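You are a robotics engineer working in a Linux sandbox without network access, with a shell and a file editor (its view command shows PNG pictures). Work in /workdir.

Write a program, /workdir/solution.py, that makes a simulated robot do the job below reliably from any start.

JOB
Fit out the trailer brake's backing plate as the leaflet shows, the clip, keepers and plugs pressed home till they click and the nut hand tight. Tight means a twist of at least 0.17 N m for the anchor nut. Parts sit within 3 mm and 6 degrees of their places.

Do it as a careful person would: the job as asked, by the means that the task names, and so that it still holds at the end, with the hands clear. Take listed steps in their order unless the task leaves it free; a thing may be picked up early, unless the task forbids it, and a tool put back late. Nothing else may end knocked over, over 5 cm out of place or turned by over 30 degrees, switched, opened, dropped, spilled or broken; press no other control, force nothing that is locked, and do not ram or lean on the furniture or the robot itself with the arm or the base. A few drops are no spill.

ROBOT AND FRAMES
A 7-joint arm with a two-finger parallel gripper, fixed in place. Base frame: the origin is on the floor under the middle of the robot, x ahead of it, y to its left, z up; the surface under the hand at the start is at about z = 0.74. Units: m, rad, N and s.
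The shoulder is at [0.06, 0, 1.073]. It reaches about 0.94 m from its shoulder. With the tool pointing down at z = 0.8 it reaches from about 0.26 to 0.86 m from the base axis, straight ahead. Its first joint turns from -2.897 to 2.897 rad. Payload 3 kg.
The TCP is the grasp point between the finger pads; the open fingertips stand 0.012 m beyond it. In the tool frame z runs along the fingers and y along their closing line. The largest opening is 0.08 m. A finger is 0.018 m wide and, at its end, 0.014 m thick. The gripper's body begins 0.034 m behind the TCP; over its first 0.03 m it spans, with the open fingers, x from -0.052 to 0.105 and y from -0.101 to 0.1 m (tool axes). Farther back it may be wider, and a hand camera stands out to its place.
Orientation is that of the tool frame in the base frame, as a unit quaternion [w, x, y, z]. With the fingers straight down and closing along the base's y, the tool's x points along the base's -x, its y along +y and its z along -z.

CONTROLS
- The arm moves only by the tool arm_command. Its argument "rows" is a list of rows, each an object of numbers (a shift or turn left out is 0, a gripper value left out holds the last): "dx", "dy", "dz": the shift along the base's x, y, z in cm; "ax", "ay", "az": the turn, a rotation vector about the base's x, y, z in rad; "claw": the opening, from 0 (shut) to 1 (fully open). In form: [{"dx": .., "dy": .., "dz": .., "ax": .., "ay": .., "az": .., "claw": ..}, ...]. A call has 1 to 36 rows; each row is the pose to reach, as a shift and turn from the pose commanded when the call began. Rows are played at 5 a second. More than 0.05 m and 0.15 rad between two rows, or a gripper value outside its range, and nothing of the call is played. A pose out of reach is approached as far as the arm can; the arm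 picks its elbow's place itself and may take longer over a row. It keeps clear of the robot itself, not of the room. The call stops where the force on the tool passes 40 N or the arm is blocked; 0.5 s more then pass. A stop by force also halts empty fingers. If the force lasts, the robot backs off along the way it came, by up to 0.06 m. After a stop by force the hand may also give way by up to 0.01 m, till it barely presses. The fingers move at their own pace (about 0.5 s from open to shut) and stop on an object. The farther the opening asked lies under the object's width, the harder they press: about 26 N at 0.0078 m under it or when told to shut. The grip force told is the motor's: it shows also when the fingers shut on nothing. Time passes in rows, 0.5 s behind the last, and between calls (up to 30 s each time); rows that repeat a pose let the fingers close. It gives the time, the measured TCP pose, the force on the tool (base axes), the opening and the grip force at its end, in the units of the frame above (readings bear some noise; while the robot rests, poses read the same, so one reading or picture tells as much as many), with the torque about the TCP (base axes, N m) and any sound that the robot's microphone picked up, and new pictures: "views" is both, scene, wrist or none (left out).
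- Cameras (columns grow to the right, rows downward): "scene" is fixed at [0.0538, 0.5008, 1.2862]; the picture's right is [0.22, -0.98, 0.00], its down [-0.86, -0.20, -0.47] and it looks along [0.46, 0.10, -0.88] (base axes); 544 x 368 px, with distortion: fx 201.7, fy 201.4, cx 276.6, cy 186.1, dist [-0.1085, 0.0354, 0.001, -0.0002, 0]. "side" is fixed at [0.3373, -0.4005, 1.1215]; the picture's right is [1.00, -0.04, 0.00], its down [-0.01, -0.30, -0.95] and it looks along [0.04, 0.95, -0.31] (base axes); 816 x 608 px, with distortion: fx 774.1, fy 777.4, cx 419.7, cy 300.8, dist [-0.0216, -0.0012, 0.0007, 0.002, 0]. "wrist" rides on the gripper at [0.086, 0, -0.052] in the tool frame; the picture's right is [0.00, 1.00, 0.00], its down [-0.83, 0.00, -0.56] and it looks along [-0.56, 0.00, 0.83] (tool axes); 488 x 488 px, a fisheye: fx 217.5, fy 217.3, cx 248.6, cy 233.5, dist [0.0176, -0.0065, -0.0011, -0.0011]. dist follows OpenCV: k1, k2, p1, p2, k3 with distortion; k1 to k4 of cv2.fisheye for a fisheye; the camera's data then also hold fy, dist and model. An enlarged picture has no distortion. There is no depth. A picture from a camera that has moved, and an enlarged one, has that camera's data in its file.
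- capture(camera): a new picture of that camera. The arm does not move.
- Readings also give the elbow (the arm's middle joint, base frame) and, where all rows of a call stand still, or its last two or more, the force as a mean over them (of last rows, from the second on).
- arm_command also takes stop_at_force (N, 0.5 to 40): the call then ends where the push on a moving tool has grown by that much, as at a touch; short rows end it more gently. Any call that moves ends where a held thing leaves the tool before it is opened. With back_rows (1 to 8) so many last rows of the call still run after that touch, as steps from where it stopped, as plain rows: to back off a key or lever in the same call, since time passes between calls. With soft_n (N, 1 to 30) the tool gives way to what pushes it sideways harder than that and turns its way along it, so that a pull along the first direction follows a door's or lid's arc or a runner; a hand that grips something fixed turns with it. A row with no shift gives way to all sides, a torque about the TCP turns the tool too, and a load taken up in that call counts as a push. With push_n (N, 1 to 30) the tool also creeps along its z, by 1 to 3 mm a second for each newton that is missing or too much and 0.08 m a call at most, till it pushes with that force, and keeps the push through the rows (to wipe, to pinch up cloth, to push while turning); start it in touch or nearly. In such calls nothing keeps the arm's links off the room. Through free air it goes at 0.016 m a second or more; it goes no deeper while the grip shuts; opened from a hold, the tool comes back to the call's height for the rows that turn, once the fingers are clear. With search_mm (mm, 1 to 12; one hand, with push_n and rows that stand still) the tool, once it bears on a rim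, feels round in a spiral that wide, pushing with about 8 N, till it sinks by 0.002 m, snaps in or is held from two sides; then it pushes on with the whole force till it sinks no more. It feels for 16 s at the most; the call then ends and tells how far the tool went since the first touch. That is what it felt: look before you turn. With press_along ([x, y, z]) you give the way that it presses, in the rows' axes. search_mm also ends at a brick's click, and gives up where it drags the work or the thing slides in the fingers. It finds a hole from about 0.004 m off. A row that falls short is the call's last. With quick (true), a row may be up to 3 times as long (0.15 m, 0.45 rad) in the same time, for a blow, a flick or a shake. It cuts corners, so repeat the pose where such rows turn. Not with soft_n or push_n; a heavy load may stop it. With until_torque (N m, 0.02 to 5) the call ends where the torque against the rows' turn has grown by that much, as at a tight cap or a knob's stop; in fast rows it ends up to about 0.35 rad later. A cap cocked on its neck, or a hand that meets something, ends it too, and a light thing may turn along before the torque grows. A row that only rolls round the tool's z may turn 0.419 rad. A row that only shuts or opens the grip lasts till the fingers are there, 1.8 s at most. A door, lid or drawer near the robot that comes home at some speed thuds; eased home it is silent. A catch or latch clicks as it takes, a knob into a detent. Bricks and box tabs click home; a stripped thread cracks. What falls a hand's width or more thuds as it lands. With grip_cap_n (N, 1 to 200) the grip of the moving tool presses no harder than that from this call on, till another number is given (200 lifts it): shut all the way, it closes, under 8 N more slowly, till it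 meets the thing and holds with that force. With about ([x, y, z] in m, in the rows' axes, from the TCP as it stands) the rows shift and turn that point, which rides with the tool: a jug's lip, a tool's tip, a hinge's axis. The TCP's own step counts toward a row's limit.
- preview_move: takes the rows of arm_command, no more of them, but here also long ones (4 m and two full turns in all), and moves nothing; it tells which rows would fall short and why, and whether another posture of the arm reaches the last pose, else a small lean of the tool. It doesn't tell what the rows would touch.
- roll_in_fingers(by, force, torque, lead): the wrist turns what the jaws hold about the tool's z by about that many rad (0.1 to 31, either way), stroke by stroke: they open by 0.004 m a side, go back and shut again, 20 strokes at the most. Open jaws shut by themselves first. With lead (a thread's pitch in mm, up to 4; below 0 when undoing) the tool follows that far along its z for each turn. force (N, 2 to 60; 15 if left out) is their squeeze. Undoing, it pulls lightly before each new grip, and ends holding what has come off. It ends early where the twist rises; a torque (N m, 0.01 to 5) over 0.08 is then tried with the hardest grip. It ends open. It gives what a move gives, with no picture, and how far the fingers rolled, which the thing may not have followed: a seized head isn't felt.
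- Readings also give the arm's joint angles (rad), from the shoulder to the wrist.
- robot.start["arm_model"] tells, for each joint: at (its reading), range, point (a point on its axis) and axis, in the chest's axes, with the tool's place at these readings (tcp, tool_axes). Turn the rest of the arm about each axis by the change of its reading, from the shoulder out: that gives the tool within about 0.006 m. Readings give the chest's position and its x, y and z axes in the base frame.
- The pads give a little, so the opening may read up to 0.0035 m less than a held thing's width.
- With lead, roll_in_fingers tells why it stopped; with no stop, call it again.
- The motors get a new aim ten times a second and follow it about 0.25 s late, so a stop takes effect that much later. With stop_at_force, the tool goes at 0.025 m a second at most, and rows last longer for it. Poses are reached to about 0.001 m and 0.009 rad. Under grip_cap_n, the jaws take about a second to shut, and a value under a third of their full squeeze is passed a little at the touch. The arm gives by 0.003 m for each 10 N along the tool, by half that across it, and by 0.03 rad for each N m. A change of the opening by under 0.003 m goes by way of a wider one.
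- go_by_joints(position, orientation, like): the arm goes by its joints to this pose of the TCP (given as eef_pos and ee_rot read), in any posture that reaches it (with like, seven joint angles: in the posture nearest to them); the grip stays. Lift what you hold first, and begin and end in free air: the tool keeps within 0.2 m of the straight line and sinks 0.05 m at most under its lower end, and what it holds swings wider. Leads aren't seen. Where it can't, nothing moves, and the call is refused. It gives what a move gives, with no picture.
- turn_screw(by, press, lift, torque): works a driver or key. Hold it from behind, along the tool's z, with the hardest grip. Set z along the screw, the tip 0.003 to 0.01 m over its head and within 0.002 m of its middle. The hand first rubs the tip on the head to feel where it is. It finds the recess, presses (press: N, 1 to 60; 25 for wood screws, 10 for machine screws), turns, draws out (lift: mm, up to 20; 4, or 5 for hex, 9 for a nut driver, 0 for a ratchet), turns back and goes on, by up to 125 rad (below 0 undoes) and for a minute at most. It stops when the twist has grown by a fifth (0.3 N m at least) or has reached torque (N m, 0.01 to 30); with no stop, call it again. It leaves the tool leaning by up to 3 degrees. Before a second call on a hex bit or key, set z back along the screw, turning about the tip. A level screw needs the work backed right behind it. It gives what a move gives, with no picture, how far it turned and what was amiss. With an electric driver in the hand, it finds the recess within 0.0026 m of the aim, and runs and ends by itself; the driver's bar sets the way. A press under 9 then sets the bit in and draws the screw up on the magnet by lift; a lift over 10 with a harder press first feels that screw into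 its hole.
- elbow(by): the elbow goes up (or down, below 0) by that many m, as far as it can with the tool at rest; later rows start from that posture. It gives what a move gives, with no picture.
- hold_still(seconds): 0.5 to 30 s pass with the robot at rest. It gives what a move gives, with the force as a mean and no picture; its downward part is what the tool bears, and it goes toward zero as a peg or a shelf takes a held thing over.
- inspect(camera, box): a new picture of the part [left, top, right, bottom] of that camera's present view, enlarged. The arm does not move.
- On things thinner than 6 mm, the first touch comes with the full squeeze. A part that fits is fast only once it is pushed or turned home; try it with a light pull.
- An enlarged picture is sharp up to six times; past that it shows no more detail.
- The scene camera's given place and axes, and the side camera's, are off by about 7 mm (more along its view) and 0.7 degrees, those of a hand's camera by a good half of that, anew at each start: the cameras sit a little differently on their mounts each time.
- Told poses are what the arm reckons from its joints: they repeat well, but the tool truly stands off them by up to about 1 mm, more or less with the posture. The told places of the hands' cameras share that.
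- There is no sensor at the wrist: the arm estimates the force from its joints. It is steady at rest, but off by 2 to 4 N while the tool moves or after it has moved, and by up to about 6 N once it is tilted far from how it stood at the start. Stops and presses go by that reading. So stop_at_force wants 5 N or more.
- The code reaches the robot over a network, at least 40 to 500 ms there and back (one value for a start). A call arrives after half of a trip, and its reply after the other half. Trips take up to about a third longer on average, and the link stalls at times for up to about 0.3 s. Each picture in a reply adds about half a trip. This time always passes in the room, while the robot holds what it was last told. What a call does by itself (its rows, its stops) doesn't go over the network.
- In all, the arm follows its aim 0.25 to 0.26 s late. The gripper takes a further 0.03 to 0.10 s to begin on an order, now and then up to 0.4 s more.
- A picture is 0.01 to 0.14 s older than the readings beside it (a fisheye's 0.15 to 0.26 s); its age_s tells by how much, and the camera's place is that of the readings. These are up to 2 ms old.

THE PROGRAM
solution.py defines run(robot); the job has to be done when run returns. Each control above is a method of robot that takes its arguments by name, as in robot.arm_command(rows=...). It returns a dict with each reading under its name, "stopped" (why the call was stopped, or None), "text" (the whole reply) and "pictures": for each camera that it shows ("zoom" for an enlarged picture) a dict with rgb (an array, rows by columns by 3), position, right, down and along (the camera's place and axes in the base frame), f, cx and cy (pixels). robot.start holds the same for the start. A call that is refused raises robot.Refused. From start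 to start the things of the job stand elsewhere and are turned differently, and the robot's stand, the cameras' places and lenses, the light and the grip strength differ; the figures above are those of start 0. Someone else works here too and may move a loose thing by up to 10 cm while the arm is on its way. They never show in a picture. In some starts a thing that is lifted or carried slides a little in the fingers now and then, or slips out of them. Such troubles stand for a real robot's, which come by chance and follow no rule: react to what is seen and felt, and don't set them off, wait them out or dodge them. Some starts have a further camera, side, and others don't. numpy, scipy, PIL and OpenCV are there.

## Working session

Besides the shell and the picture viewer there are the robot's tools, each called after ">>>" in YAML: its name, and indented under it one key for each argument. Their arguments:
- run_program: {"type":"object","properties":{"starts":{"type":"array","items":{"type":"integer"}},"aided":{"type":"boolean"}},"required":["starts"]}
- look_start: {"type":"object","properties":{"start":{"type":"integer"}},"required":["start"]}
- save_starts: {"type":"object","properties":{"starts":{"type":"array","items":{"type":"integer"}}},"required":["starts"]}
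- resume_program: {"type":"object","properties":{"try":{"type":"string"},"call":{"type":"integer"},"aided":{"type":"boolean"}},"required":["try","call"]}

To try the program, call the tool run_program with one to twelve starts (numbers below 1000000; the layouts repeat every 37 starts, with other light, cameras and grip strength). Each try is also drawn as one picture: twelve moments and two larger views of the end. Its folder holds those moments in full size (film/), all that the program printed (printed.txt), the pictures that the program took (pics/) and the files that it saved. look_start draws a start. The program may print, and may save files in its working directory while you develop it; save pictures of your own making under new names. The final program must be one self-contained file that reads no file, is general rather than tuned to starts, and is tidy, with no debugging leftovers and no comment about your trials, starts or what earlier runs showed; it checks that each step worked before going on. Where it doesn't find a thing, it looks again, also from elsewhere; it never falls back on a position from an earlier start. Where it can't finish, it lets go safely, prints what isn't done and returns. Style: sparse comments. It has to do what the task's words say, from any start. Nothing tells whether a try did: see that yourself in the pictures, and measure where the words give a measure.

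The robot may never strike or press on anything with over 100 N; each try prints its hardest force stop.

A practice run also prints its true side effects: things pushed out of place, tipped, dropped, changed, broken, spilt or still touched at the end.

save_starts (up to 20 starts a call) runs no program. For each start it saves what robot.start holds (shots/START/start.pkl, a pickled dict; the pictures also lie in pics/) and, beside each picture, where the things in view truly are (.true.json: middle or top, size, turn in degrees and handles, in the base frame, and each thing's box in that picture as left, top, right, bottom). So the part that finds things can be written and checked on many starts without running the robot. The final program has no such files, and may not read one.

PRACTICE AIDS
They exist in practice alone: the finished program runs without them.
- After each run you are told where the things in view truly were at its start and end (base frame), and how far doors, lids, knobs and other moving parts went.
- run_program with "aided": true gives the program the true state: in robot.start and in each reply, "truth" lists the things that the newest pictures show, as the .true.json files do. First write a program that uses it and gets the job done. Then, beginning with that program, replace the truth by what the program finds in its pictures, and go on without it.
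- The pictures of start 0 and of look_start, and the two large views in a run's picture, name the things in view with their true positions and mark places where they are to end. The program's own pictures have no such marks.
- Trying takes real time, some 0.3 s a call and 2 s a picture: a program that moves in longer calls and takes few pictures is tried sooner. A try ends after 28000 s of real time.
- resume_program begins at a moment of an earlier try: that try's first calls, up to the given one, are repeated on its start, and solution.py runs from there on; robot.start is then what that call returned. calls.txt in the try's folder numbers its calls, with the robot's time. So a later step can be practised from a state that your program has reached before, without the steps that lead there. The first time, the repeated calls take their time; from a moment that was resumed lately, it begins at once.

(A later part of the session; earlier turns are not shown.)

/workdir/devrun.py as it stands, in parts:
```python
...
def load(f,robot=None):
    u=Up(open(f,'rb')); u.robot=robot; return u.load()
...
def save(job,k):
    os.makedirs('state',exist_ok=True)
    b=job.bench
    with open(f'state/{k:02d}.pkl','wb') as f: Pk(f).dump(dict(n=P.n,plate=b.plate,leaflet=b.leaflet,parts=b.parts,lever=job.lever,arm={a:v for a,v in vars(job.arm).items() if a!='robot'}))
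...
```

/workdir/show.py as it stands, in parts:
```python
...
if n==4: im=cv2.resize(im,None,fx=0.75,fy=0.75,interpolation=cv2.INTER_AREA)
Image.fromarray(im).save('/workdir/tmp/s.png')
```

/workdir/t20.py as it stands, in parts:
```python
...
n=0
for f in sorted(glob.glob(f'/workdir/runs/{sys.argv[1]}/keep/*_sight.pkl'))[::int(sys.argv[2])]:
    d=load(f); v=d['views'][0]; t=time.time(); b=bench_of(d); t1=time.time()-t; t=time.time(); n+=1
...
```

>>> run_program:
  starts: [49,50,51,52,53,54,55,56,57,58,59,60]

```text
start 49: the program ran to its end; ended at 1164 s after 632 calls; force stops 0; side effects: none; picture: runs/020_start49/film.png
truly, at the start (base frame, m): curved magnet lever middle [0.471, 0.544, 0.782], turned -45.0 degrees; short green spring middle [0.335, 0.345, 0.751], turned 96.0 degrees; round brake magnet middle [0.227, 0.453, 0.757], turned 161.0 degrees; brown lined brake shoe middle [0.271, 0.601, 0.767], turned 53.0 degrees; grey lined brake shoe middle [0.896, 0.164, 0.769], turned 115.0 degrees; star wheel adjuster middle [0.657, 0.073, 0.763], turned 39.0 degrees; spring seat middle [0.766, 0.337, 0.76], turned -45.0 degrees; red hold down spring middle [0.667, -0.016, 0.751], turned -36.0 degrees; spring seat middle [0.799, 0.304, 0.76], turned -45.0 degrees; red hold down spring middle [0.743, 0.032, 0.76], turned 177.0 degrees; wide anchor washer middle [0.601, 0.17, 0.759], turned -45.0 degrees; white magnet clip middle [0.338, 0.689, 0.756], turned 82.0 degrees; gold spring keeper middle [0.537, 0.127, 0.746], turned -129.0 degrees; rubber blanking plug middle [0.58, 0.079, 0.751], turned -52.0 degrees; gold spring keeper middle [0.473, 0.23, 0.754], turned -120.0 degrees; rubber blanking plug middle [0.808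, 0.032, 0.749], turned 134.0 degrees
truly, at the end (base frame, m): curved magnet lever middle [0.548, 0.397, 0.786], turned -45.0 degrees; short green spring middle [0.526, 0.337, 0.775], turned 44.0 degrees; round brake magnet middle [0.526, 0.336, 0.791], turned 115.0 degrees; brown lined brake shoe middle [0.521, 0.432, 0.781], turned -45.0 degrees; grey lined brake shoe middle [0.623, 0.331, 0.781], turned -45.0 degrees; star wheel adjuster middle [0.497, 0.303, 0.779], turned -45.0 degrees; spring seat middle [0.499, 0.449, 0.786], turned 140.0 degrees; red hold down spring middle [0.499, 0.448, 0.8], turned 79.0 degrees; spring seat middle [0.64, 0.309, 0.786], turned -54.0 degrees; red hold down spring middle [0.639, 0.309, 0.8], turned 133.0 degrees; wide anchor washer middle [0.601, 0.17, 0.759], turned -45.0 degrees; white magnet clip middle [0.526, 0.336, 0.809], turned 58.0 degrees; gold spring keeper middle [0.144, -0.081, 0.051], turned 84.0 degrees; rubber blanking plug middle [0.63, 0.368, 0.771], turned -7.0 degrees; gold spring keeper middle [0.499, 0.448, 0.817], turned -65.0 degrees; rubber blanking plug middle [0.6, 0.325, 0.772], turned 119.0 degrees
Stopped: no keeper was found. Not done: keeper, washer, nut.

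start 50: the program ran to its end; ended at 399 s after 210 calls; force stops 0; side effects: none; picture: runs/020_start50/film.png
truly, at the start (base frame, m): curved magnet lever middle [0.506, 0.509, 0.782], turned -45.0 degrees; short green spring middle [0.423, 0.273, 0.755], turned 40.0 degrees; round brake magnet middle [0.402, 0.407, 0.759], turned -64.0 degrees; brown lined brake shoe middle [0.419, 0.577, 0.769], turned -45.0 degrees; grey lined brake shoe middle [0.946, 0.196, 0.766], turned 150.0 degrees; star wheel adjuster middle [0.764, 0.042, 0.763], turned -101.0 degrees; spring seat middle [0.801, 0.302, 0.76], turned -45.0 degrees; red hold down spring middle [0.804, 0.39, 0.751], turned -172.0 degrees; spring seat middle [0.834, 0.269, 0.76], turned -45.0 degrees; red hold down spring middle [0.647, 0.083, 0.76], turned -143.0 degrees; wide anchor washer middle [0.636, 0.134, 0.759], turned -45.0 degrees; white magnet clip middle [0.391, 0.665, 0.756], turned 151.0 degrees; gold spring keeper middle [0.829, 0.075, 0.754], turned 18.0 degrees; rubber blanking plug middle [0.73, 0.226, 0.758], turned 123.0 degrees; gold spring keeper middle [0.676, 0.165, 0.754], turned 84.0 degrees; rubber blanking plug middle [0.688, 0.115, 0.758], turned -22.0 degrees
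truly, at the end (base frame, m): curved magnet lever middle [0.583, 0.362, 0.786], turned -45.0 degrees; round brake magnet middle [0.562, 0.3, 0.791], turned -70.0 degrees; brown lined brake shoe middle [0.557, 0.396, 0.781], turned -45.0 degrees; grey lined brake shoe middle [1.026, 0.223, 0.767], turned 153.0 degrees; star wheel adjuster middle [0.764, 0.042, 0.763], turned -101.0 degrees; spring seat middle [0.801, 0.302, 0.76], turned -45.0 degrees; red hold down spring middle [0.804, 0.39, 0.751], turned -172.0 degrees; spring seat middle [0.834, 0.269, 0.76], turned -45.0 degrees; red hold down spring middle [0.647, 0.083, 0.76], turned -143.0 degrees; wide anchor washer middle [0.636, 0.134, 0.759], turned -45.0 degrees; white magnet clip middle [0.562, 0.3, 0.809], turned 117.0 degrees; gold spring keeper middle [0.829, 0.075, 0.754], turned 18.0 degrees; rubber blanking plug middle [0.73, 0.226, 0.758], turned 123.0 degrees; gold spring keeper middle [0.676, 0.165, 0.754], turned 84.0 degrees; rubber blanking plug middle [0.688, 0.115, 0.758], turned -22.0 degrees; anchor nut middle [0.521, 0.177, 0.755], turned -63.0 degrees
Stopped: no grey shoe was found. Not done: grey shoe, plug, plug, adjuster, seat, seat, red spring, red spring, keeper, keeper, washer, nut.

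start 51: the program ran to its end; ended at 894 s after 473 calls; force stops 0; side effects: none; picture: runs/020_start51/film.png
truly, at the start (base frame, m): curved magnet lever middle [0.4, 0.473, 0.782], turned -45.0 degrees; short green spring middle [0.462, 0.554, 0.755], turned -50.0 degrees; round brake magnet middle [0.206, 0.602, 0.756], turned 166.0 degrees; brown lined brake shoe middle [0.182, 0.436, 0.769], turned 37.0 degrees; grey lined brake shoe middle [0.725, 0.115, 0.769], turned -45.0 degrees; star wheel adjuster middle [0.611, -0.004, 0.767], turned -45.0 degrees; spring seat middle [0.695, 0.267, 0.76], turned -45.0 degrees; red hold down spring middle [0.833, 0.199, 0.751], turned 131.0 degrees; spring seat middle [0.728, 0.233, 0.76], turned -45.0 degrees; red hold down spring middle [0.675, 0.382, 0.751], turned 178.0 degrees; wide anchor washer middle [0.53, 0.099, 0.759], turned -45.0 degrees; white magnet clip middle [0.348, 0.228, 0.756], turned 58.0 degrees; gold spring keeper middle [0.794, 0.07, 0.754], turned 61.0 degrees; rubber blanking plug middle [0.839, 0.098, 0.758], turned 103.0 degrees; gold spring keeper middle [0.584, 0.128, 0.754], turned 79.0 degrees; rubber blanking plug middle [0.675, -0.042, 0.758], turned -7.0 degrees
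truly, at the end (base frame, m): curved magnet lever middle [0.477, 0.327, 0.786], turned -45.0 degrees; short green spring middle [0.457, 0.266, 0.775], turned -121.0 degrees; round brake magnet middle [0.457, 0.266, 0.791], turned 102.0 degrees; brown lined brake shoe middle [0.451, 0.361, 0.781], turned -45.0 degrees; grey lined brake shoe middle [0.553, 0.26, 0.781], turned -45.0 degrees; star wheel adjuster middle [0.425, 0.234, 0.779], turned -45.0 degrees; spring seat middle [0.429, 0.377, 0.786], turned -50.0 degrees; red hold down spring middle [0.569, 0.237, 0.8], turned -144.0 degrees; spring seat middle [0.568, 0.238, 0.786], turned 80.0 degrees; red hold down spring middle [0.429, 0.377, 0.8], turned -77.0 degrees; wide anchor washer middle [0.571, 0.38, 0.785], turned 33.0 degrees; white magnet clip middle [0.456, 0.266, 0.809], turned 63.0 degrees; gold spring keeper middle [0.429, 0.377, 0.817], turned 107.0 degrees; rubber blanking plug middle [0.53, 0.254, 0.771], turned 158.0 degrees; gold spring keeper middle [0.569, 0.237, 0.817], turned 138.0 degrees; rubber blanking plug middle [0.56, 0.297, 0.772], turned -167.0 degrees

start 52: the program ran to its end; ended at 895 s after 447 calls; force stops 0; side effects: none; picture: runs/020_start52/film.png
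truly, at the start (base frame, m): curved magnet lever middle [0.364, 0.65, 0.782], turned -45.0 degrees; short green spring middle [0.187, 0.607, 0.755], turned -150.0 degrees; round brake magnet middle [0.17, 0.777, 0.756], turned -67.0 degrees; brown lined brake shoe middle [0.278, 0.718, 0.769], turned -45.0 degrees; grey lined brake shoe middle [0.77, 0.239, 0.766], turned -118.0 degrees; star wheel adjuster middle [0.54, 0.187, 0.763], turned -56.0 degrees; spring seat middle [0.66, 0.443, 0.76], turned -45.0 degrees; red hold down spring middle [0.657, 0.537, 0.751], turned 116.0 degrees; spring seat middle [0.693, 0.41, 0.76], turned -45.0 degrees; red hold down spring middle [0.636, 0.367, 0.76], turned 145.0 degrees; wide anchor washer middle [0.495, 0.276, 0.759], turned -45.0 degrees; white magnet clip middle [0.404, 0.247, 0.747], turned 138.0 degrees; gold spring keeper middle [0.723, 0.452, 0.75], turned 72.0 degrees; rubber blanking plug middle [0.581, 0.081, 0.749], turned 115.0 degrees; gold spring keeper middle [0.672, 0.178, 0.754], turned -131.0 degrees; rubber blanking plug middle [0.549, 0.109, 0.749], turned 174.0 degrees
truly, at the end (base frame, m): curved magnet lever middle [0.441, 0.503, 0.786], turned -45.0 degrees; short green spring middle [0.419, 0.441, 0.775], turned -145.0 degrees; round brake magnet middle [0.421, 0.442, 0.791], turned -110.0 degrees; brown lined brake shoe middle [0.416, 0.538, 0.781], turned -45.0 degrees; grey lined brake shoe middle [0.517, 0.436, 0.781], turned -45.0 degrees; star wheel adjuster middle [0.39, 0.41, 0.779], turned -45.0 degrees; spring seat middle [0.393, 0.555, 0.786], turned 149.0 degrees; red hold down spring middle [0.532, 0.414, 0.8], turned -149.0 degrees; spring seat middle [0.534, 0.415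, 0.786], turned 49.0 degrees; red hold down spring middle [0.394, 0.554, 0.8], turned 121.0 degrees; wide anchor washer middle [0.535, 0.557, 0.785], turned 40.0 degrees; white magnet clip middle [0.42, 0.442, 0.809], turned 153.0 degrees; gold spring keeper middle [0.533, 0.414, 0.817], turned -75.0 degrees; rubber blanking plug middle [0.494, 0.431, 0.772], turned -169.0 degrees; gold spring keeper middle [0.393, 0.554, 0.817], turned -86.0 degrees; rubber blanking plug middle [0.524, 0.474, 0.772], turned -161.0 degrees

start 53: the program ran to its end; ended at 957 s after 452 calls; force stops 0; side effects: none; picture: runs/020_start53/film.png
truly, at the start (base frame, m): curved magnet lever middle [0.294, 0.579, 0.782], turned -45.0 degrees; short green spring middle [0.19, 0.508, 0.755], turned 124.0 degrees; round brake magnet middle [0.12, 0.487, 0.759], turned -134.0 degrees; brown lined brake shoe middle [0.178, 0.752, 0.769], turned 134.0 degrees; grey lined brake shoe middle [0.619, 0.221, 0.769], turned -45.0 degrees; star wheel adjuster middle [0.659, 0.088, 0.754], turned 148.0 degrees; spring seat middle [0.589, 0.373, 0.76], turned -45.0 degrees; red hold down spring middle [0.675, 0.162, 0.76], turned 27.0 degrees; spring seat middle [0.622, 0.339, 0.76], turned -45.0 degrees; red hold down spring middle [0.595, 0.083, 0.76], turned -13.0 degrees; wide anchor washer middle [0.424, 0.205, 0.759], turned -45.0 degrees; white magnet clip middle [0.199, 0.575, 0.756], turned 139.0 degrees; gold spring keeper middle [0.694, 0.363, 0.746], turned -146.0 degrees; rubber blanking plug middle [0.443, 0.084, 0.749], turned -65.0 degrees; gold spring keeper middle [0.632, 0.432, 0.746], turned -179.0 degrees; rubber blanking plug middle [0.207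, 0.321, 0.751], turned 134.0 degrees
truly, at the end (base frame, m): curved magnet lever middle [0.371, 0.433, 0.786], turned -45.0 degrees; short green spring middle [0.351, 0.373, 0.775], turned 49.0 degrees; round brake magnet middle [0.35, 0.372, 0.791], turned -159.0 degrees; brown lined brake shoe middle [0.345, 0.467, 0.781], turned -45.0 degrees; grey lined brake shoe middle [0.446, 0.367, 0.781], turned -45.0 degrees; star wheel adjuster middle [0.319, 0.341, 0.779], turned 135.0 degrees; spring seat middle [0.323, 0.484, 0.786], turned -60.0 degrees; red hold down spring middle [0.462, 0.344, 0.8], turned -18.0 degrees; spring seat middle [0.463, 0.344, 0.786], turned 70.0 degrees; red hold down spring middle [0.323, 0.484, 0.8], turned 72.0 degrees; wide anchor washer middle [0.465, 0.485, 0.785], turned 39.0 degrees; white magnet clip middle [0.35, 0.372, 0.809], turned 115.0 degrees; gold spring keeper middle [0.463, 0.344, 0.817], turned -121.0 degrees; rubber blanking plug middle [0.454, 0.403, 0.771], turned 51.0 degrees; gold spring keeper middle [0.323, 0.484, 0.817], turned -154.0 degrees; rubber blanking plug middle [0.424, 0.36, 0.771], turned -126.0 degrees

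start 54: the program ran to its end; ended at 1113 s after 523 calls; force stops 0; side effects: none; picture: runs/020_start54/film.png
truly, at the start (base frame, m): curved magnet lever middle [0.471, 0.544, 0.782], turned -45.0 degrees; short green spring middle [0.262, 0.401, 0.746], turned 25.0 degrees; round brake magnet middle [0.328, 0.342, 0.755], turned -105.0 degrees; brown lined brake shoe middle [0.344, 0.701, 0.769], turned 84.0 degrees; grey lined brake shoe middle [0.894, 0.19, 0.766], turned -99.0 degrees; star wheel adjuster middle [0.414, 0.249, 0.754], turned 141.0 degrees; spring seat middle [0.766, 0.337, 0.76], turned -45.0 degrees; red hold down spring middle [0.694, 0.206, 0.76], turned -160.0 degrees; spring seat middle [0.799, 0.304, 0.76], turned -45.0 degrees; red hold down spring middle [0.499, 0.16, 0.749], turned -45.0 degrees; wide anchor washer middle [0.601, 0.17, 0.759], turned -45.0 degrees; white magnet clip middle [0.241, 0.456, 0.756], turned 106.0 degrees; gold spring keeper middle [0.485, 0.214, 0.754], turned -67.0 degrees; rubber blanking plug middle [0.716, 0.049, 0.758], turned -16.0 degrees; gold spring keeper middle [0.569, 0.11, 0.75], turned -150.0 degrees; rubber blanking plug middle [0.732, 0.009, 0.758], turned -126.0 degrees
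truly, at the end (base frame, m): curved magnet lever middle [0.548, 0.397, 0.786], turned -45.0 degrees; short green spring middle [0.527, 0.336, 0.775], turned -19.0 degrees; round brake magnet middle [0.527, 0.336, 0.791], turned -137.0 degrees; brown lined brake shoe middle [0.522, 0.432, 0.781], turned -45.0 degrees; grey lined brake shoe middle [0.623, 0.33, 0.781], turned -44.0 degrees; star wheel adjuster middle [0.496, 0.305, 0.779], turned 135.0 degrees; spring seat middle [0.5, 0.449, 0.786], turned -8.0 degrees; red hold down spring middle [0.641, 0.308, 0.8], turned -105.0 degrees; spring seat middle [0.64, 0.308, 0.786], turned -55.0 degrees; red hold down spring middle [0.5, 0.448, 0.8], turned 132.0 degrees; wide anchor washer middle [0.642, 0.45, 0.785], turned 16.0 degrees; white magnet clip middle [0.527, 0.335, 0.809], turned 61.0 degrees; gold spring keeper middle [0.499, 0.448, 0.817], turned -92.0 degrees; rubber blanking plug middle [0.63, 0.367, 0.772], turned 12.0 degrees; gold spring keeper middle [0.639, 0.308, 0.817], turned -85.0 degrees; rubber blanking plug middle [0.6, 0.325, 0.772], turned -52.0 degrees

start 55: the program ran to its end; ended at 1036 s after 482 calls; force stops 0; side effects: none; picture: runs/020_start55/film.png
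truly, at the start (base frame, m): curved magnet lever middle [0.506, 0.367, 0.782], turned -45.0 degrees; short green spring middle [0.332, 0.509, 0.75], turned -108.0 degrees; round brake magnet middle [0.399, 0.269, 0.759], turned 115.0 degrees; brown lined brake shoe middle [0.379, 0.428, 0.769], turned -45.0 degrees; grey lined brake shoe middle [0.831, 0.009, 0.769], turned -45.0 degrees; star wheel adjuster middle [0.75, -0.165, 0.763], turned 130.0 degrees; spring seat middle [0.801, 0.161, 0.76], turned -45.0 degrees; red hold down spring middle [0.779, 0.081, 0.76], turned -73.0 degrees; spring seat middle [0.834, 0.127, 0.76], turned -45.0 degrees; red hold down spring middle [0.659, -0.103, 0.76], turned -147.0 degrees; wide anchor washer middle [0.636, -0.007, 0.759], turned -45.0 degrees; white magnet clip middle [0.39, 0.123, 0.747], turned -22.0 degrees; gold spring keeper middle [0.812, -0.137, 0.754], turned -160.0 degrees; rubber blanking plug middle [0.684, -0.025, 0.758], turned -47.0 degrees; gold spring keeper middle [0.947, -0.013, 0.754], turned 68.0 degrees; rubber blanking plug middle [0.567, -0.047, 0.749], turned 92.0 degrees
truly, at the end (base frame, m): curved magnet lever middle [0.584, 0.22, 0.786], turned -44.0 degrees; round brake magnet middle [0.563, 0.159, 0.791], turned 140.0 degrees; brown lined brake shoe middle [0.557, 0.255, 0.781], turned -45.0 degrees; grey lined brake shoe middle [0.659, 0.154, 0.781], turned -45.0 degrees; star wheel adjuster middle [0.531, 0.129, 0.779], turned 135.0 degrees; spring seat middle [0.535, 0.271, 0.786], turned -30.0 degrees; red hold down spring middle [0.676, 0.131, 0.8], turned -118.0 degrees; spring seat middle [0.674, 0.131, 0.786], turned 70.0 degrees; red hold down spring middle [0.535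, 0.272, 0.8], turned -61.0 degrees; wide anchor washer middle [0.678, 0.274, 0.785], turned 39.0 degrees; white magnet clip middle [0.563, 0.159, 0.809], turned -36.0 degrees; gold spring keeper middle [0.535, 0.271, 0.817], turned -75.0 degrees; rubber blanking plug middle [0.636, 0.148, 0.772], turned 58.0 degrees; gold spring keeper middle [0.675, 0.131, 0.817], turned 112.0 degrees; rubber blanking plug middle [0.666, 0.191, 0.771], turned 28.0 degrees; anchor nut middle [0.677, 0.274, 0.793], turned 47.0 degrees

start 56: the program ran to its end; ended at 867 s after 419 calls; force stops 0; side effects: none; picture: runs/020_start56/film.png
truly, at the start (base frame, m): curved magnet lever middle [0.449, 0.383, 0.774], turned -31.0 degrees; short green spring middle [0.253, 0.21, 0.751], turned -44.0 degrees; round brake magnet middle [0.375, 0.089, 0.756], turned -73.0 degrees; brown lined brake shoe middle [0.248, 0.416, 0.769], turned 126.0 degrees; grey lined brake shoe middle [0.796, -0.026, 0.769], turned -45.0 degrees; star wheel adjuster middle [0.648, -0.132, 0.763], turned -121.0 degrees; spring seat middle [0.766, 0.125, 0.76], turned -45.0 degrees; red hold down spring middle [0.738, 0.249, 0.751], turned -78.0 degrees; spring seat middle [0.799, 0.092, 0.76], turned -45.0 degrees; red hold down spring middle [0.835, 0.144, 0.751], turned -135.0 degrees; wide anchor washer middle [0.601, -0.042, 0.759], turned -45.0 degrees; white magnet clip middle [0.296, 0.295, 0.756], turned -49.0 degrees; gold spring keeper middle [0.543, -0.077, 0.75], turned -131.0 degrees; rubber blanking plug middle [0.885, 0.112, 0.749], turned 53.0 degrees; gold spring keeper middle [0.849, -0.137, 0.746], turned -68.0 degrees; rubber blanking plug middle [0.725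, 0.022, 0.758], turned -98.0 degrees
truly, at the end (base frame, m): curved magnet lever middle [0.548, 0.186, 0.786], turned -46.0 degrees; short green spring middle [0.525, 0.125, 0.775], turned 180.0 degrees; round brake magnet middle [0.526, 0.125, 0.791], turned -31.0 degrees; brown lined brake shoe middle [0.522, 0.22, 0.781], turned -45.0 degrees; grey lined brake shoe middle [0.623, 0.118, 0.781], turned -44.0 degrees; star wheel adjuster middle [0.497, 0.092, 0.779], turned -45.0 degrees; spring seat middle [0.5, 0.236, 0.786], turned -38.0 degrees; red hold down spring middle [0.499, 0.235, 0.8], turned -154.0 degrees; spring seat middle [0.64, 0.096, 0.786], turned -94.0 degrees; red hold down spring middle [0.638, 0.097, 0.8], turned 140.0 degrees; wide anchor washer middle [0.641, 0.239, 0.785], turned 40.0 degrees; white magnet clip middle [0.526, 0.125, 0.809], turned -93.0 degrees; gold spring keeper middle [0.499, 0.236, 0.817], turned -29.0 degrees; rubber blanking plug middle [0.6, 0.112, 0.772], turned -21.0 degrees; gold spring keeper middle [0.639, 0.096, 0.817], turned -63.0 degrees; rubber blanking plug middle [0.63, 0.155, 0.771], turned -74.0 degrees

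start 57: the program ran to its end; ended at 951 s after 450 calls; force stops 0; side effects: none; picture: runs/020_start57/film.png
truly, at the start (base frame, m): curved magnet lever middle [0.364, 0.579, 0.782], turned -45.0 degrees; short green spring middle [0.215, 0.389, 0.746], turned -67.0 degrees; round brake magnet middle [0.174, 0.453, 0.759], turned -147.0 degrees; brown lined brake shoe middle [0.299, 0.711, 0.769], turned 125.0 degrees; grey lined brake shoe middle [0.69, 0.221, 0.769], turned -45.0 degrees; star wheel adjuster middle [0.759, 0.153, 0.763], turned -164.0 degrees; spring seat middle [0.66, 0.373, 0.76], turned -45.0 degrees; red hold down spring middle [0.827, 0.363, 0.751], turned 165.0 degrees; spring seat middle [0.693, 0.339, 0.76], turned -45.0 degrees; red hold down spring middle [0.609, 0.06, 0.76], turned 158.0 degrees; wide anchor washer middle [0.495, 0.205, 0.759], turned -45.0 degrees; white magnet clip middle [0.167, 0.523, 0.756], turned 52.0 degrees; gold spring keeper middle [0.433, 0.157, 0.746], turned 59.0 degrees; rubber blanking plug middle [0.624, 0.498, 0.749], turned 93.0 degrees; gold spring keeper middle [0.699, 0.103, 0.754], turned -48.0 degrees; rubber blanking plug middle [0.498, 0.103, 0.751], turned -48.0 degrees
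truly, at the end (base frame, m): curved magnet lever middle [0.442, 0.433, 0.786], turned -45.0 degrees; short green spring middle [0.42, 0.372, 0.775], turned -103.0 degrees; round brake magnet middle [0.42, 0.372, 0.791], turned 168.0 degrees; brown lined brake shoe middle [0.416, 0.467, 0.781], turned -45.0 degrees; grey lined brake shoe middle [0.517, 0.366, 0.781], turned -45.0 degrees; star wheel adjuster middle [0.388, 0.341, 0.779], turned -45.0 degrees; spring seat middle [0.394, 0.483, 0.786], turned -41.0 degrees; red hold down spring middle [0.533, 0.344, 0.8], turned -150.0 degrees; spring seat middle [0.533, 0.343, 0.786], turned -130.0 degrees; red hold down spring middle [0.394, 0.483, 0.8], turned -118.0 degrees; wide anchor washer middle [0.536, 0.486, 0.785], turned 39.0 degrees; white magnet clip middle [0.42, 0.372, 0.809], turned 6.0 degrees; gold spring keeper middle [0.393, 0.484, 0.817], turned 44.0 degrees; rubber blanking plug middle [0.494, 0.36, 0.771], turned 149.0 degrees; gold spring keeper middle [0.533, 0.344, 0.817], turned -24.0 degrees; rubber blanking plug middle [0.524, 0.403, 0.771], turned 51.0 degrees

start 58: the program ran to its end; ended at 889 s after 463 calls; force stops 0; side effects: none; picture: runs/020_start58/film.png
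truly, at the start (base frame, m): curved magnet lever middle [0.294, 0.65, 0.782], turned -45.0 degrees; short green spring middle [0.128, 0.477, 0.746], turned 150.0 degrees; round brake magnet middle [0.107, 0.569, 0.759], turned 179.0 degrees; brown lined brake shoe middle [0.115, 0.804, 0.767], turned 108.0 degrees; grey lined brake shoe middle [0.646, 0.226, 0.766], turned -125.0 degrees; star wheel adjuster middle [0.531, 0.336, 0.763], turned 69.0 degrees; spring seat middle [0.589, 0.443, 0.76], turned -45.0 degrees; red hold down spring middle [0.364, 0.223, 0.749], turned 135.0 degrees; spring seat middle [0.622, 0.41, 0.76], turned -45.0 degrees; red hold down spring middle [0.34, 0.243, 0.751], turned 133.0 degrees; wide anchor washer middle [0.424, 0.276, 0.759], turned -45.0 degrees; white magnet clip middle [0.169, 0.423, 0.747], turned 143.0 degrees; gold spring keeper middle [0.734, 0.29, 0.754], turned -149.0 degrees; rubber blanking plug middle [0.545, 0.571, 0.749], turned 19.0 degrees; gold spring keeper middle [0.431, 0.171, 0.746], turned -129.0 degrees; rubber blanking plug middle [0.238, 0.359, 0.749], turned -105.0 degrees
truly, at the end (base frame, m): curved magnet lever middle [0.371, 0.504, 0.786], turned -46.0 degrees; short green spring middle [0.348, 0.443, 0.775], turned 103.0 degrees; round brake magnet middle [0.348, 0.443, 0.791], turned 133.0 degrees; brown lined brake shoe middle [0.345, 0.538, 0.781], turned -45.0 degrees; grey lined brake shoe middle [0.446, 0.436, 0.781], turned -45.0 degrees; star wheel adjuster middle [0.319, 0.41, 0.779], turned 135.0 degrees; spring seat middle [0.323, 0.554, 0.786], turned -10.0 degrees; red hold down spring middle [0.462, 0.414, 0.8], turned -29.0 degrees; spring seat middle [0.463,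 0.414, 0.786], turned -130.0 degrees; red hold down spring middle [0.322, 0.555, 0.8], turned 138.0 degrees; wide anchor washer middle [0.464, 0.557, 0.785], turned 39.0 degrees; white magnet clip middle [0.349, 0.443, 0.809], turned 117.0 degrees; gold spring keeper middle [0.463, 0.414, 0.817], turned -53.0 degrees; rubber blanking plug middle [0.423, 0.431, 0.772], turned 93.0 degrees; gold spring keeper middle [0.322, 0.554, 0.817], turned -104.0 degrees; rubber blanking plug middle [0.454, 0.474, 0.772], turned -169.0 degrees

start 59: the program ran to its end; ended at 1033 s after 458 calls; force stops 0; side effects: none; picture: runs/020_start59/film.png
truly, at the start (base frame, m): curved magnet lever middle [0.364, 0.579, 0.782], turned -45.0 degrees; short green spring middle [0.279, 0.505, 0.755], turned 86.0 degrees; round brake magnet middle [0.127, 0.48, 0.756], turned 4.0 degrees; brown lined brake shoe middle [0.255, 0.73, 0.769], turned -57.0 degrees; grey lined brake shoe middle [0.69, 0.221, 0.769], turned -45.0 degrees; star wheel adjuster middle [0.657, 0.067, 0.763], turned 51.0 degrees; spring seat middle [0.66, 0.373, 0.76], turned -45.0 degrees; red hold down spring middle [0.675, 0.447, 0.751], turned 180.0 degrees; spring seat middle [0.693, 0.339, 0.76], turned -45.0 degrees; red hold down spring middle [0.607, 0.262, 0.76], turned -33.0 degrees; wide anchor washer middle [0.495, 0.205, 0.759], turned -45.0 degrees; white magnet clip middle [0.288, 0.294, 0.747], turned 120.0 degrees; gold spring keeper middle [0.511, 0.07, 0.746], turned 96.0 degrees; rubber blanking plug middle [0.325, 0.266, 0.751], turned -47.0 degrees; gold spring keeper middle [0.596, 0.514, 0.746], turned -178.0 degrees; rubber blanking plug middle [0.377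, 0.212, 0.751], turned 134.0 degrees
truly, at the end (base frame, m): curved magnet lever middle [0.442, 0.432, 0.786], turned -45.0 degrees; short green spring middle [0.421, 0.371, 0.775], turned 40.0 degrees; round brake magnet middle [0.421, 0.371, 0.791], turned -102.0 degrees; brown lined brake shoe middle [0.416, 0.467, 0.781], turned -45.0 degrees; grey lined brake shoe middle [0.517, 0.366, 0.781], turned -45.0 degrees; star wheel adjuster middle [0.39, 0.34, 0.779], turned 135.0 degrees; spring seat middle [0.394, 0.483, 0.786], turned -10.0 degrees; red hold down spring middle [0.534, 0.344, 0.8], turned -105.0 degrees; spring seat middle [0.534, 0.343, 0.786], turned -130.0 degrees; red hold down spring middle [0.394, 0.483, 0.8], turned 12.0 degrees; wide anchor washer middle [0.535, 0.486, 0.785], turned 39.0 degrees; white magnet clip middle [0.421, 0.371, 0.809], turned 106.0 degrees; gold spring keeper middle [0.393, 0.484, 0.817], turned 171.0 degrees; rubber blanking plug middle [0.524, 0.403, 0.771], turned -82.0 degrees; gold spring keeper middle [0.533, 0.344, 0.817], turned -153.0 degrees; rubber blanking plug middle [0.494, 0.36, 0.771], turned -158.0 degrees

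start 60: the program ran to its end; ended at 1016 s after 468 calls; force stops 0; side effects: none; picture: runs/020_start60/film.png
truly, at the start (base frame, m): curved magnet lever middle [0.471, 0.544, 0.782], turned -45.0 degrees; short green spring middle [0.311, 0.658, 0.755], turned -106.0 degrees; round brake magnet middle [0.291, 0.442, 0.759], turned -80.0 degrees; brown lined brake shoe middle [0.384, 0.612, 0.769], turned -45.0 degrees; grey lined brake shoe middle [0.796, 0.186, 0.769], turned -45.0 degrees; star wheel adjuster middle [0.936, 0.109, 0.754], turned 43.0 degrees; spring seat middle [0.766, 0.337, 0.76], turned -45.0 degrees; red hold down spring middle [0.765, 0.027, 0.76], turned 137.0 degrees; spring seat middle [0.799, 0.304, 0.76], turned -45.0 degrees; red hold down spring middle [0.497, 0.214, 0.76], turned -2.0 degrees; wide anchor washer middle [0.601, 0.17, 0.759], turned -45.0 degrees; white magnet clip middle [0.42, 0.298, 0.756], turned 145.0 degrees; gold spring keeper middle [0.383, 0.431, 0.754], turned 80.0 degrees; rubber blanking plug middle [0.717, 0.033, 0.758], turned -148.0 degrees; gold spring keeper middle [0.53, 0.127, 0.746], turned -98.0 degrees; rubber blanking plug middle [0.571, 0.1, 0.749], turned 56.0 degrees
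truly, at the end (base frame, m): curved magnet lever middle [0.548, 0.397, 0.786], turned -45.0 degrees; short green spring middle [0.527, 0.337, 0.775], turned -158.0 degrees; round brake magnet middle [0.527, 0.336, 0.791], turned -106.0 degrees; brown lined brake shoe middle [0.522, 0.432, 0.781], turned -46.0 degrees; grey lined brake shoe middle [0.623, 0.33, 0.781], turned -45.0 degrees; star wheel adjuster middle [0.495, 0.306, 0.779], turned 135.0 degrees; spring seat middle [0.499, 0.449, 0.786], turned 140.0 degrees; red hold down spring middle [0.639, 0.308, 0.8], turned 82.0 degrees; spring seat middle [0.64, 0.309, 0.786], turned -35.0 degrees; red hold down spring middle [0.5, 0.448, 0.8], turned -78.0 degrees; wide anchor washer middle [0.642, 0.45, 0.785], turned 30.0 degrees; white magnet clip middle [0.526, 0.336, 0.809], turned 141.0 degrees; gold spring keeper middle [0.639, 0.308, 0.817], turned 35.0 degrees; rubber blanking plug middle [0.6, 0.325, 0.771], turned -73.0 degrees; gold spring keeper middle [0.499, 0.448, 0.817], turned -43.0 degrees; rubber blanking plug middle [0.63, 0.367, 0.772], turned 171.0 degrees
```

View /workdir/runs/020_start50/film.png

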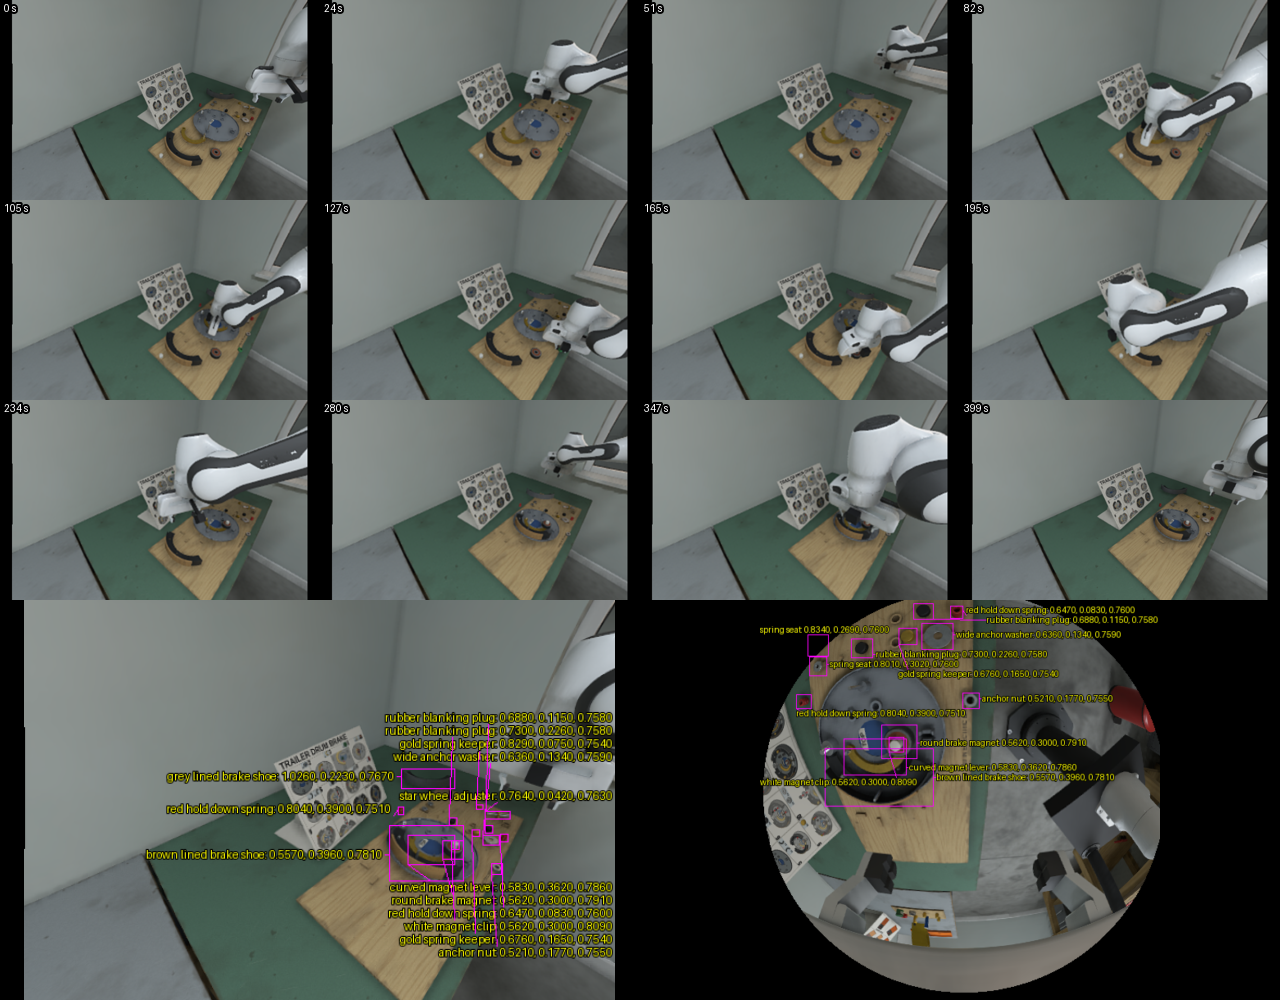

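```bash
cd /workdir; ls runs/020_start50 runs/020_start50/film; ls runs/020_start50/pics | wc -l; tail -95 runs/020_start50/calls.txt | cut -c1-200
```

```text
runs/020_start50:
calls.txt
film
film.png
pics
printed.txt
solution.py

runs/020_start50/film:
00_0s.png
01_24s.png
02_51s.png
03_82s.png
04_105s.png
05_127s.png
06_165s.png
07_195s.png
08_234s.png
09_280s.png
10_347s.png
11_399s.png
218
116 223.2 s arm_command
117 225.5 s arm_command
118 229.1 s arm_command
119 229.4 s inspect
120 233.7 s arm_command
121 234.1 s inspect
122 240.4 s arm_command
123 240.8 s inspect
124 242.4 s arm_command
125 245.4 s arm_command
126 246.9 s arm_command
127 249.7 s arm_command
128 250.1 s inspect
129 254.4 s arm_command
130 254.8 s inspect
131 256.3 s capture
132 258.0 s arm_command
133 259.3 s arm_command
134 265.3 s arm_command
135 266.7 s arm_command
136 269.0 s arm_command
137 269.3 s inspect
138 273.9 s arm_command
139 274.3 s inspect
140 280.0 s arm_command
141 282.4 s arm_command
142 282.8 s inspect
143 291.7 s arm_command
144 292.0 s inspect
145 295.5 s arm_command
146 295.9 s inspect
147 301.9 s arm_command
148 303.8 s arm_command
149 304.1 s inspect
150 312.4 s arm_command
151 312.8 s capture
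152 313.3 s inspect
153 313.9 s inspect
154 316.7 s arm_command
155 317.1 s capture
156 317.6 s inspect
157 318.1 s inspect
158 320.8 s arm_command
159 321.2 s capture
160 321.7 s inspect
161 322.2 s inspect
162 325.1 s arm_command
163 325.4 s capture
164 326.0 s inspect
165 326.6 s inspect
166 329.3 s arm_command
167 329.7 s capture
168 330.3 s inspect
169 330.8 s inspect
170 342.3 s arm_command
171 342.6 s capture
172 343.2 s inspect
173 343.8 s inspect
174 346.4 s arm_command
175 346.8 s capture
176 347.3 s inspect
177 347.9 s inspect
178 350.8 s arm_command
179 351.2 s capture
180 351.8 s inspect
181 352.3 s inspect
182 355.2 s arm_command
183 355.6 s capture
184 356.1 s inspect
185 356.7 s inspect
186 359.5 s arm_command
187 359.9 s capture
188 360.5 s inspect
189 361.0 s inspect
190 371.6 s arm_command
191 371.9 s capture
192 372.4 s inspect
193 373.0 s inspect
194 375.9 s arm_command
195 376.2 s capture
196 376.7 s inspect
197 377.3 s inspect
198 380.0 s arm_command
199 380.4 s capture
200 380.9 s inspect
201 381.5 s inspect
202 384.3 s arm_command
203 384.7 s capture
204 385.2 s inspect
205 385.8 s inspect
206 388.2 s arm_command
207 388.6 s capture
208 389.2 s inspect
209 389.7 s inspect
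210 398.3 s arm_command
```

```bash
cd /workdir && cat > pm.py <<'E'
import sys,glob,cv2,numpy as np
from PIL import Image
run=glob.glob(f'/workdir/runs/{sys.argv[1]}')[0]
fs=sorted(glob.glob(run+'/pics/*.png'))
lo,hi=int(sys.argv[2]),int(sys.argv[3]); cols=int(sys.argv[4]) if len(sys.argv)>4 else 5; s=1500//cols
ims=[]
for f in fs:
    n=int(f.split('/')[-1].split('_')[0])
    if lo<=n<=hi:
        im=np.array(Image.open(f).convert('RGB')); k=s/max(im.shape[:2]); im=cv2.resize(im,None,fx=k,fy=k,interpolation=cv2.INTER_AREA)[:s,:s]
        im=np.pad(im,((0,s-im.shape[0]),(0,s-im.shape[1]),(0,0))); cv2.putText(im,f.split('/')[-1][:-4],(4,14),0,0.5,(255,255,0)); ims.append(im)
ims+=[ims[0]*0]*(-len(ims)%cols)
Image.fromarray(np.vstack([np.hstack(ims[k:k+cols]) for k in range(0,len(ims),cols)])).save('/workdir/tmp/s.png')
E
ls runs/020_start49/pics | grep png | tr '\n' ' ' | cut -c1-3000; echo; sed -n 400,520p runs/020_start49/calls.txt | tr '\n' ';'
```

```text
000_scene.png 000_side.png 000_wrist.png 002_wrist.png 005_zoom.png 007_zoom.png 010_zoom.png 012_zoom.png 015_zoom.png 017_zoom.png 020_wrist.png 021_zoom.png 022_zoom.png 024_wrist.png 025_zoom.png 026_zoom.png 029_wrist.png 030_zoom.png 031_zoom.png 033_wrist.png 034_zoom.png 035_zoom.png 038_wrist.png 039_zoom.png 040_zoom.png 043_zoom.png 047_zoom.png 049_zoom.png 055_zoom.png 058_zoom.png 059_wrist.png 067_zoom.png 070_zoom.png 072_zoom.png 075_zoom.png 081_zoom.png 083_zoom.png 084_wrist.png 093_zoom.png 096_zoom.png 099_zoom.png 102_zoom.png 108_zoom.png 110_zoom.png 111_wrist.png 119_zoom.png 122_zoom.png 125_zoom.png 127_zoom.png 133_zoom.png 136_zoom.png 137_wrist.png 146_zoom.png 148_zoom.png 151_zoom.png 159_wrist.png 160_zoom.png 161_zoom.png 163_wrist.png 164_zoom.png 165_zoom.png 167_wrist.png 168_zoom.png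 169_zoom.png 171_wrist.png 172_zoom.png 173_zoom.png 175_wrist.png 176_zoom.png 177_zoom.png 180_zoom.png 182_zoom.png 184_zoom.png 186_zoom.png 189_zoom.png 194_zoom.png 196_zoom.png 199_zoom.png 200_wrist.png 207_zoom.png 210_zoom.png 212_zoom.png 214_zoom.png 225_zoom.png 228_zoom.png 232_zoom.png 238_zoom.png 240_zoom.png 241_wrist.png 250_zoom.png 252_zoom.png 254_zoom.png 256_zoom.png 262_zoom.png 268_zoom.png 272_zoom.png 276_zoom.png 281_zoom.png 289_zoom.png 292_zoom.png 294_zoom.png 300_zoom.png 302_zoom.png 303_wrist.png 315_zoom.png 317_zoom.png 319_zoom.png 324_zoom.png 326_zoom.png 327_wrist.png 340_zoom.png 342_zoom.png 344_zoom.png 350_zoom.png 352_zoom.png 353_wrist.png 360_zoom.png 362_zoom.png 364_zoom.png 367_zoom.png 372_zoom.png 375_zoom.png 376_wrist.png 383_zoom.png 385_zoom.png 388_zoom.png 390_zoom.png 395_zoom.png 401_zoom.png 403_zoom.png 406_zoom.png 411_zoom.png 413_zoom.png 414_wrist.png 421_zoom.png 423_zoom.png 425_zoom.png 427_zoom.png 433_zoom.png 435_zoom.png 436_wrist.png 443_zoom.png 445_zoom.png 447_zoom.png 449_zoom.png 455_zoom.png 457_zoom.png 458_wrist.png 465_zoom.png 467_zoom.png 469_zoom.png 471_zoom.png 476_zoom.png 478_zoom.png 479_wrist.png 488_zoom.png 490_zoom.png 492_zoom.png 497_zoom.png 501_wrist.png 502_zoom.png 503_zoom.png 505_wrist.png 506_zoom.png 507_zoom.png 509_wrist.png 510_zoom.png 511_zoom.png 513_wrist.png 514_zoom.png 515_zoom.png 518_wrist.png 519_zoom.png 520_zoom.png 522_wrist.png 523_zoom.png 526_zoom.png 529_zoom.png 532_zoom.png 534_zoom.png 536_zoom.png 539_zoom.png 541_zoom.png 543_zoom.png 545_zoom.png 547_zoom.png 549_wrist.png 550_zoom.png 551_zoom.png 553_wrist.png 554_zoom.png 555_zoom.png 557_wrist.png 558_zoom.png 559_zoom.png 561_wrist.png 562_zoom.png 563_zoom.png 565_wrist.png 566_zoom.png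 567_zoom.png 570_wrist.png 571_zoom.png 574_zoom.png 576_zoom.png 578_zoom.png 580_zoom.png 583_zoom.png 585_zoom.png 587_zoom.png 589_zoom.png 591_zoom.png 593_zoom.png 595_wrist.png 596_zoom.png 597_zoom.png 599_wrist.png 600_zoom.png 601_zoom.png 603_wrist.png 604_zoom.png 605_zoom.png 607_wrist.png 608_zoom.png 609_zoom.png 611_wrist.png 612_zoom.png 613_z

400 714.6 s inspect;401 718.5 s arm_command;402 718.5 s inspect;403 720.2 s arm_command;404 720.2 s inspect;405 721.3 s arm_command;406 724.1 s arm_command;407 725.5 s arm_command;408 727.7 s arm_command;409 727.8 s inspect;410 731.0 s arm_command;411 731.1 s inspect;412 731.5 s capture;413 732.8 s arm_command;414 733.8 s arm_command;415 734.7 s arm_command;416 738.7 s arm_command;417 739.7 s arm_command;418 741.7 s arm_command;419 741.8 s inspect;420 744.6 s arm_command;421 744.7 s inspect;422 748.6 s arm_command;423 748.7 s inspect;424 750.3 s arm_command;425 750.4 s inspect;426 751.5 s arm_command;427 754.3 s arm_command;428 755.5 s arm_command;429 757.7 s arm_command;430 757.7 s inspect;431 761.5 s arm_command;432 761.5 s inspect;433 761.9 s capture;434 763.3 s arm_command;435 764.2 s arm_command;436 765.2 s arm_command;437 767.8 s arm_command;438 769.4 s arm_command;439 771.4 s arm_command;440 774.8 s arm_command;441 774.8 s inspect;442 778.7 s arm_command;443 778.8 s inspect;444 783.8 s arm_command;445 783.9 s inspect;446 785.0 s arm_command;447 787.8 s arm_command;448 789.0 s arm_command;449 791.2 s arm_command;450 791.2 s inspect;451 793.8 s arm_command;452 795.4 s hold_still;453 800.0 s arm_command;454 800.1 s capture;455 800.2 s inspect;456 800.4 s inspect;457 802.6 s arm_command;458 802.7 s capture;459 802.8 s inspect;460 802.9 s inspect;461 805.2 s arm_command;462 805.3 s capture;463 805.4 s inspect;464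 805.5 s inspect;465 808.0 s arm_command;466 808.0 s capture;467 808.2 s inspect;468 808.3 s inspect;469 810.5 s arm_command;470 810.6 s capture;471 810.8 s inspect;472 810.9 s inspect;473 816.5 s arm_command;474 816.6 s capture;475 816.9 s inspect;476 822.9 s arm_command;477 824.7 s arm_command;478 824.7 s inspect;479 830.6 s arm_command;480 832.2 s arm_command;481 832.3 s inspect;482 864.2 s arm_command;483 864.2 s inspect;484 868.1 s arm_command;485 868.2 s inspect;486 871.6 s arm_command;487 871.7 s inspect;488 876.8 s arm_command;489 878.8 s arm_command;490 878.8 s inspect;491 881.3 s arm_command;492 881.4 s inspect;493 885.3 s arm_command;494 885.3 s inspect;495 888.1 s arm_command;496 888.1 s inspect;497 892.0 s arm_command;498 892.1 s inspect;499 896.2 s arm_command;500 896.3 s capture;501 896.4 s inspect;502 896.6 s inspect;503 899.0 s arm_command;504 899.1 s capture;505 899.2 s inspect;506 899.4 s inspect;507 901.9 s arm_command;508 901.9 s capture;509 902.0 s inspect;510 902.2 s inspect;511 904.6 s arm_command;512 904.7 s capture;513 904.8 s inspect;514 905.0 s inspect;515 906.8 s arm_command;516 906.9 s capture;517 907.0 s inspect;518 907.2 s inspect;519 912.2 s arm_command;520 912.3 s capture;
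```

```bash
cd /workdir && python3 pm.py 020_start49 488 515 5; python3 - <<'E'
import json,glob
for f in sorted(glob.glob('/workdir/runs/020_start49/pics/*.json')):
    n=int(f.split('/')[-1].split('_')[0])
    if 486<=n<=503:
        d=json.load(open(f)); print(f.split('/')[-1],d.get('position'),d.get('along'))
E
```

```text
488_zoom.json [0.4914, 0.0471, 0.9012] [0.2789, 0.4911, -0.8253]
490_zoom.json [0.6207, 0.0948, 0.9006] [-0.5287, 0.1965, -0.8258]
492_zoom.json [0.4747, 0.0642, 0.8518] [0.3957, 0.3992, -0.8271]
497_zoom.json [0.4751, 0.0647, 0.8418] [0.4007, 0.3948, -0.8269]
501_wrist.json [0.2246, 0.6036, 1.0895] [-0.2365, 0.2455, -0.94]
502_zoom.json [0.2246, 0.6036, 1.0895] [-0.2366, 0.2457, -0.94]
503_zoom.json [0.2246, 0.6036, 1.0895] [-0.2366, 0.2458, -0.94]
```

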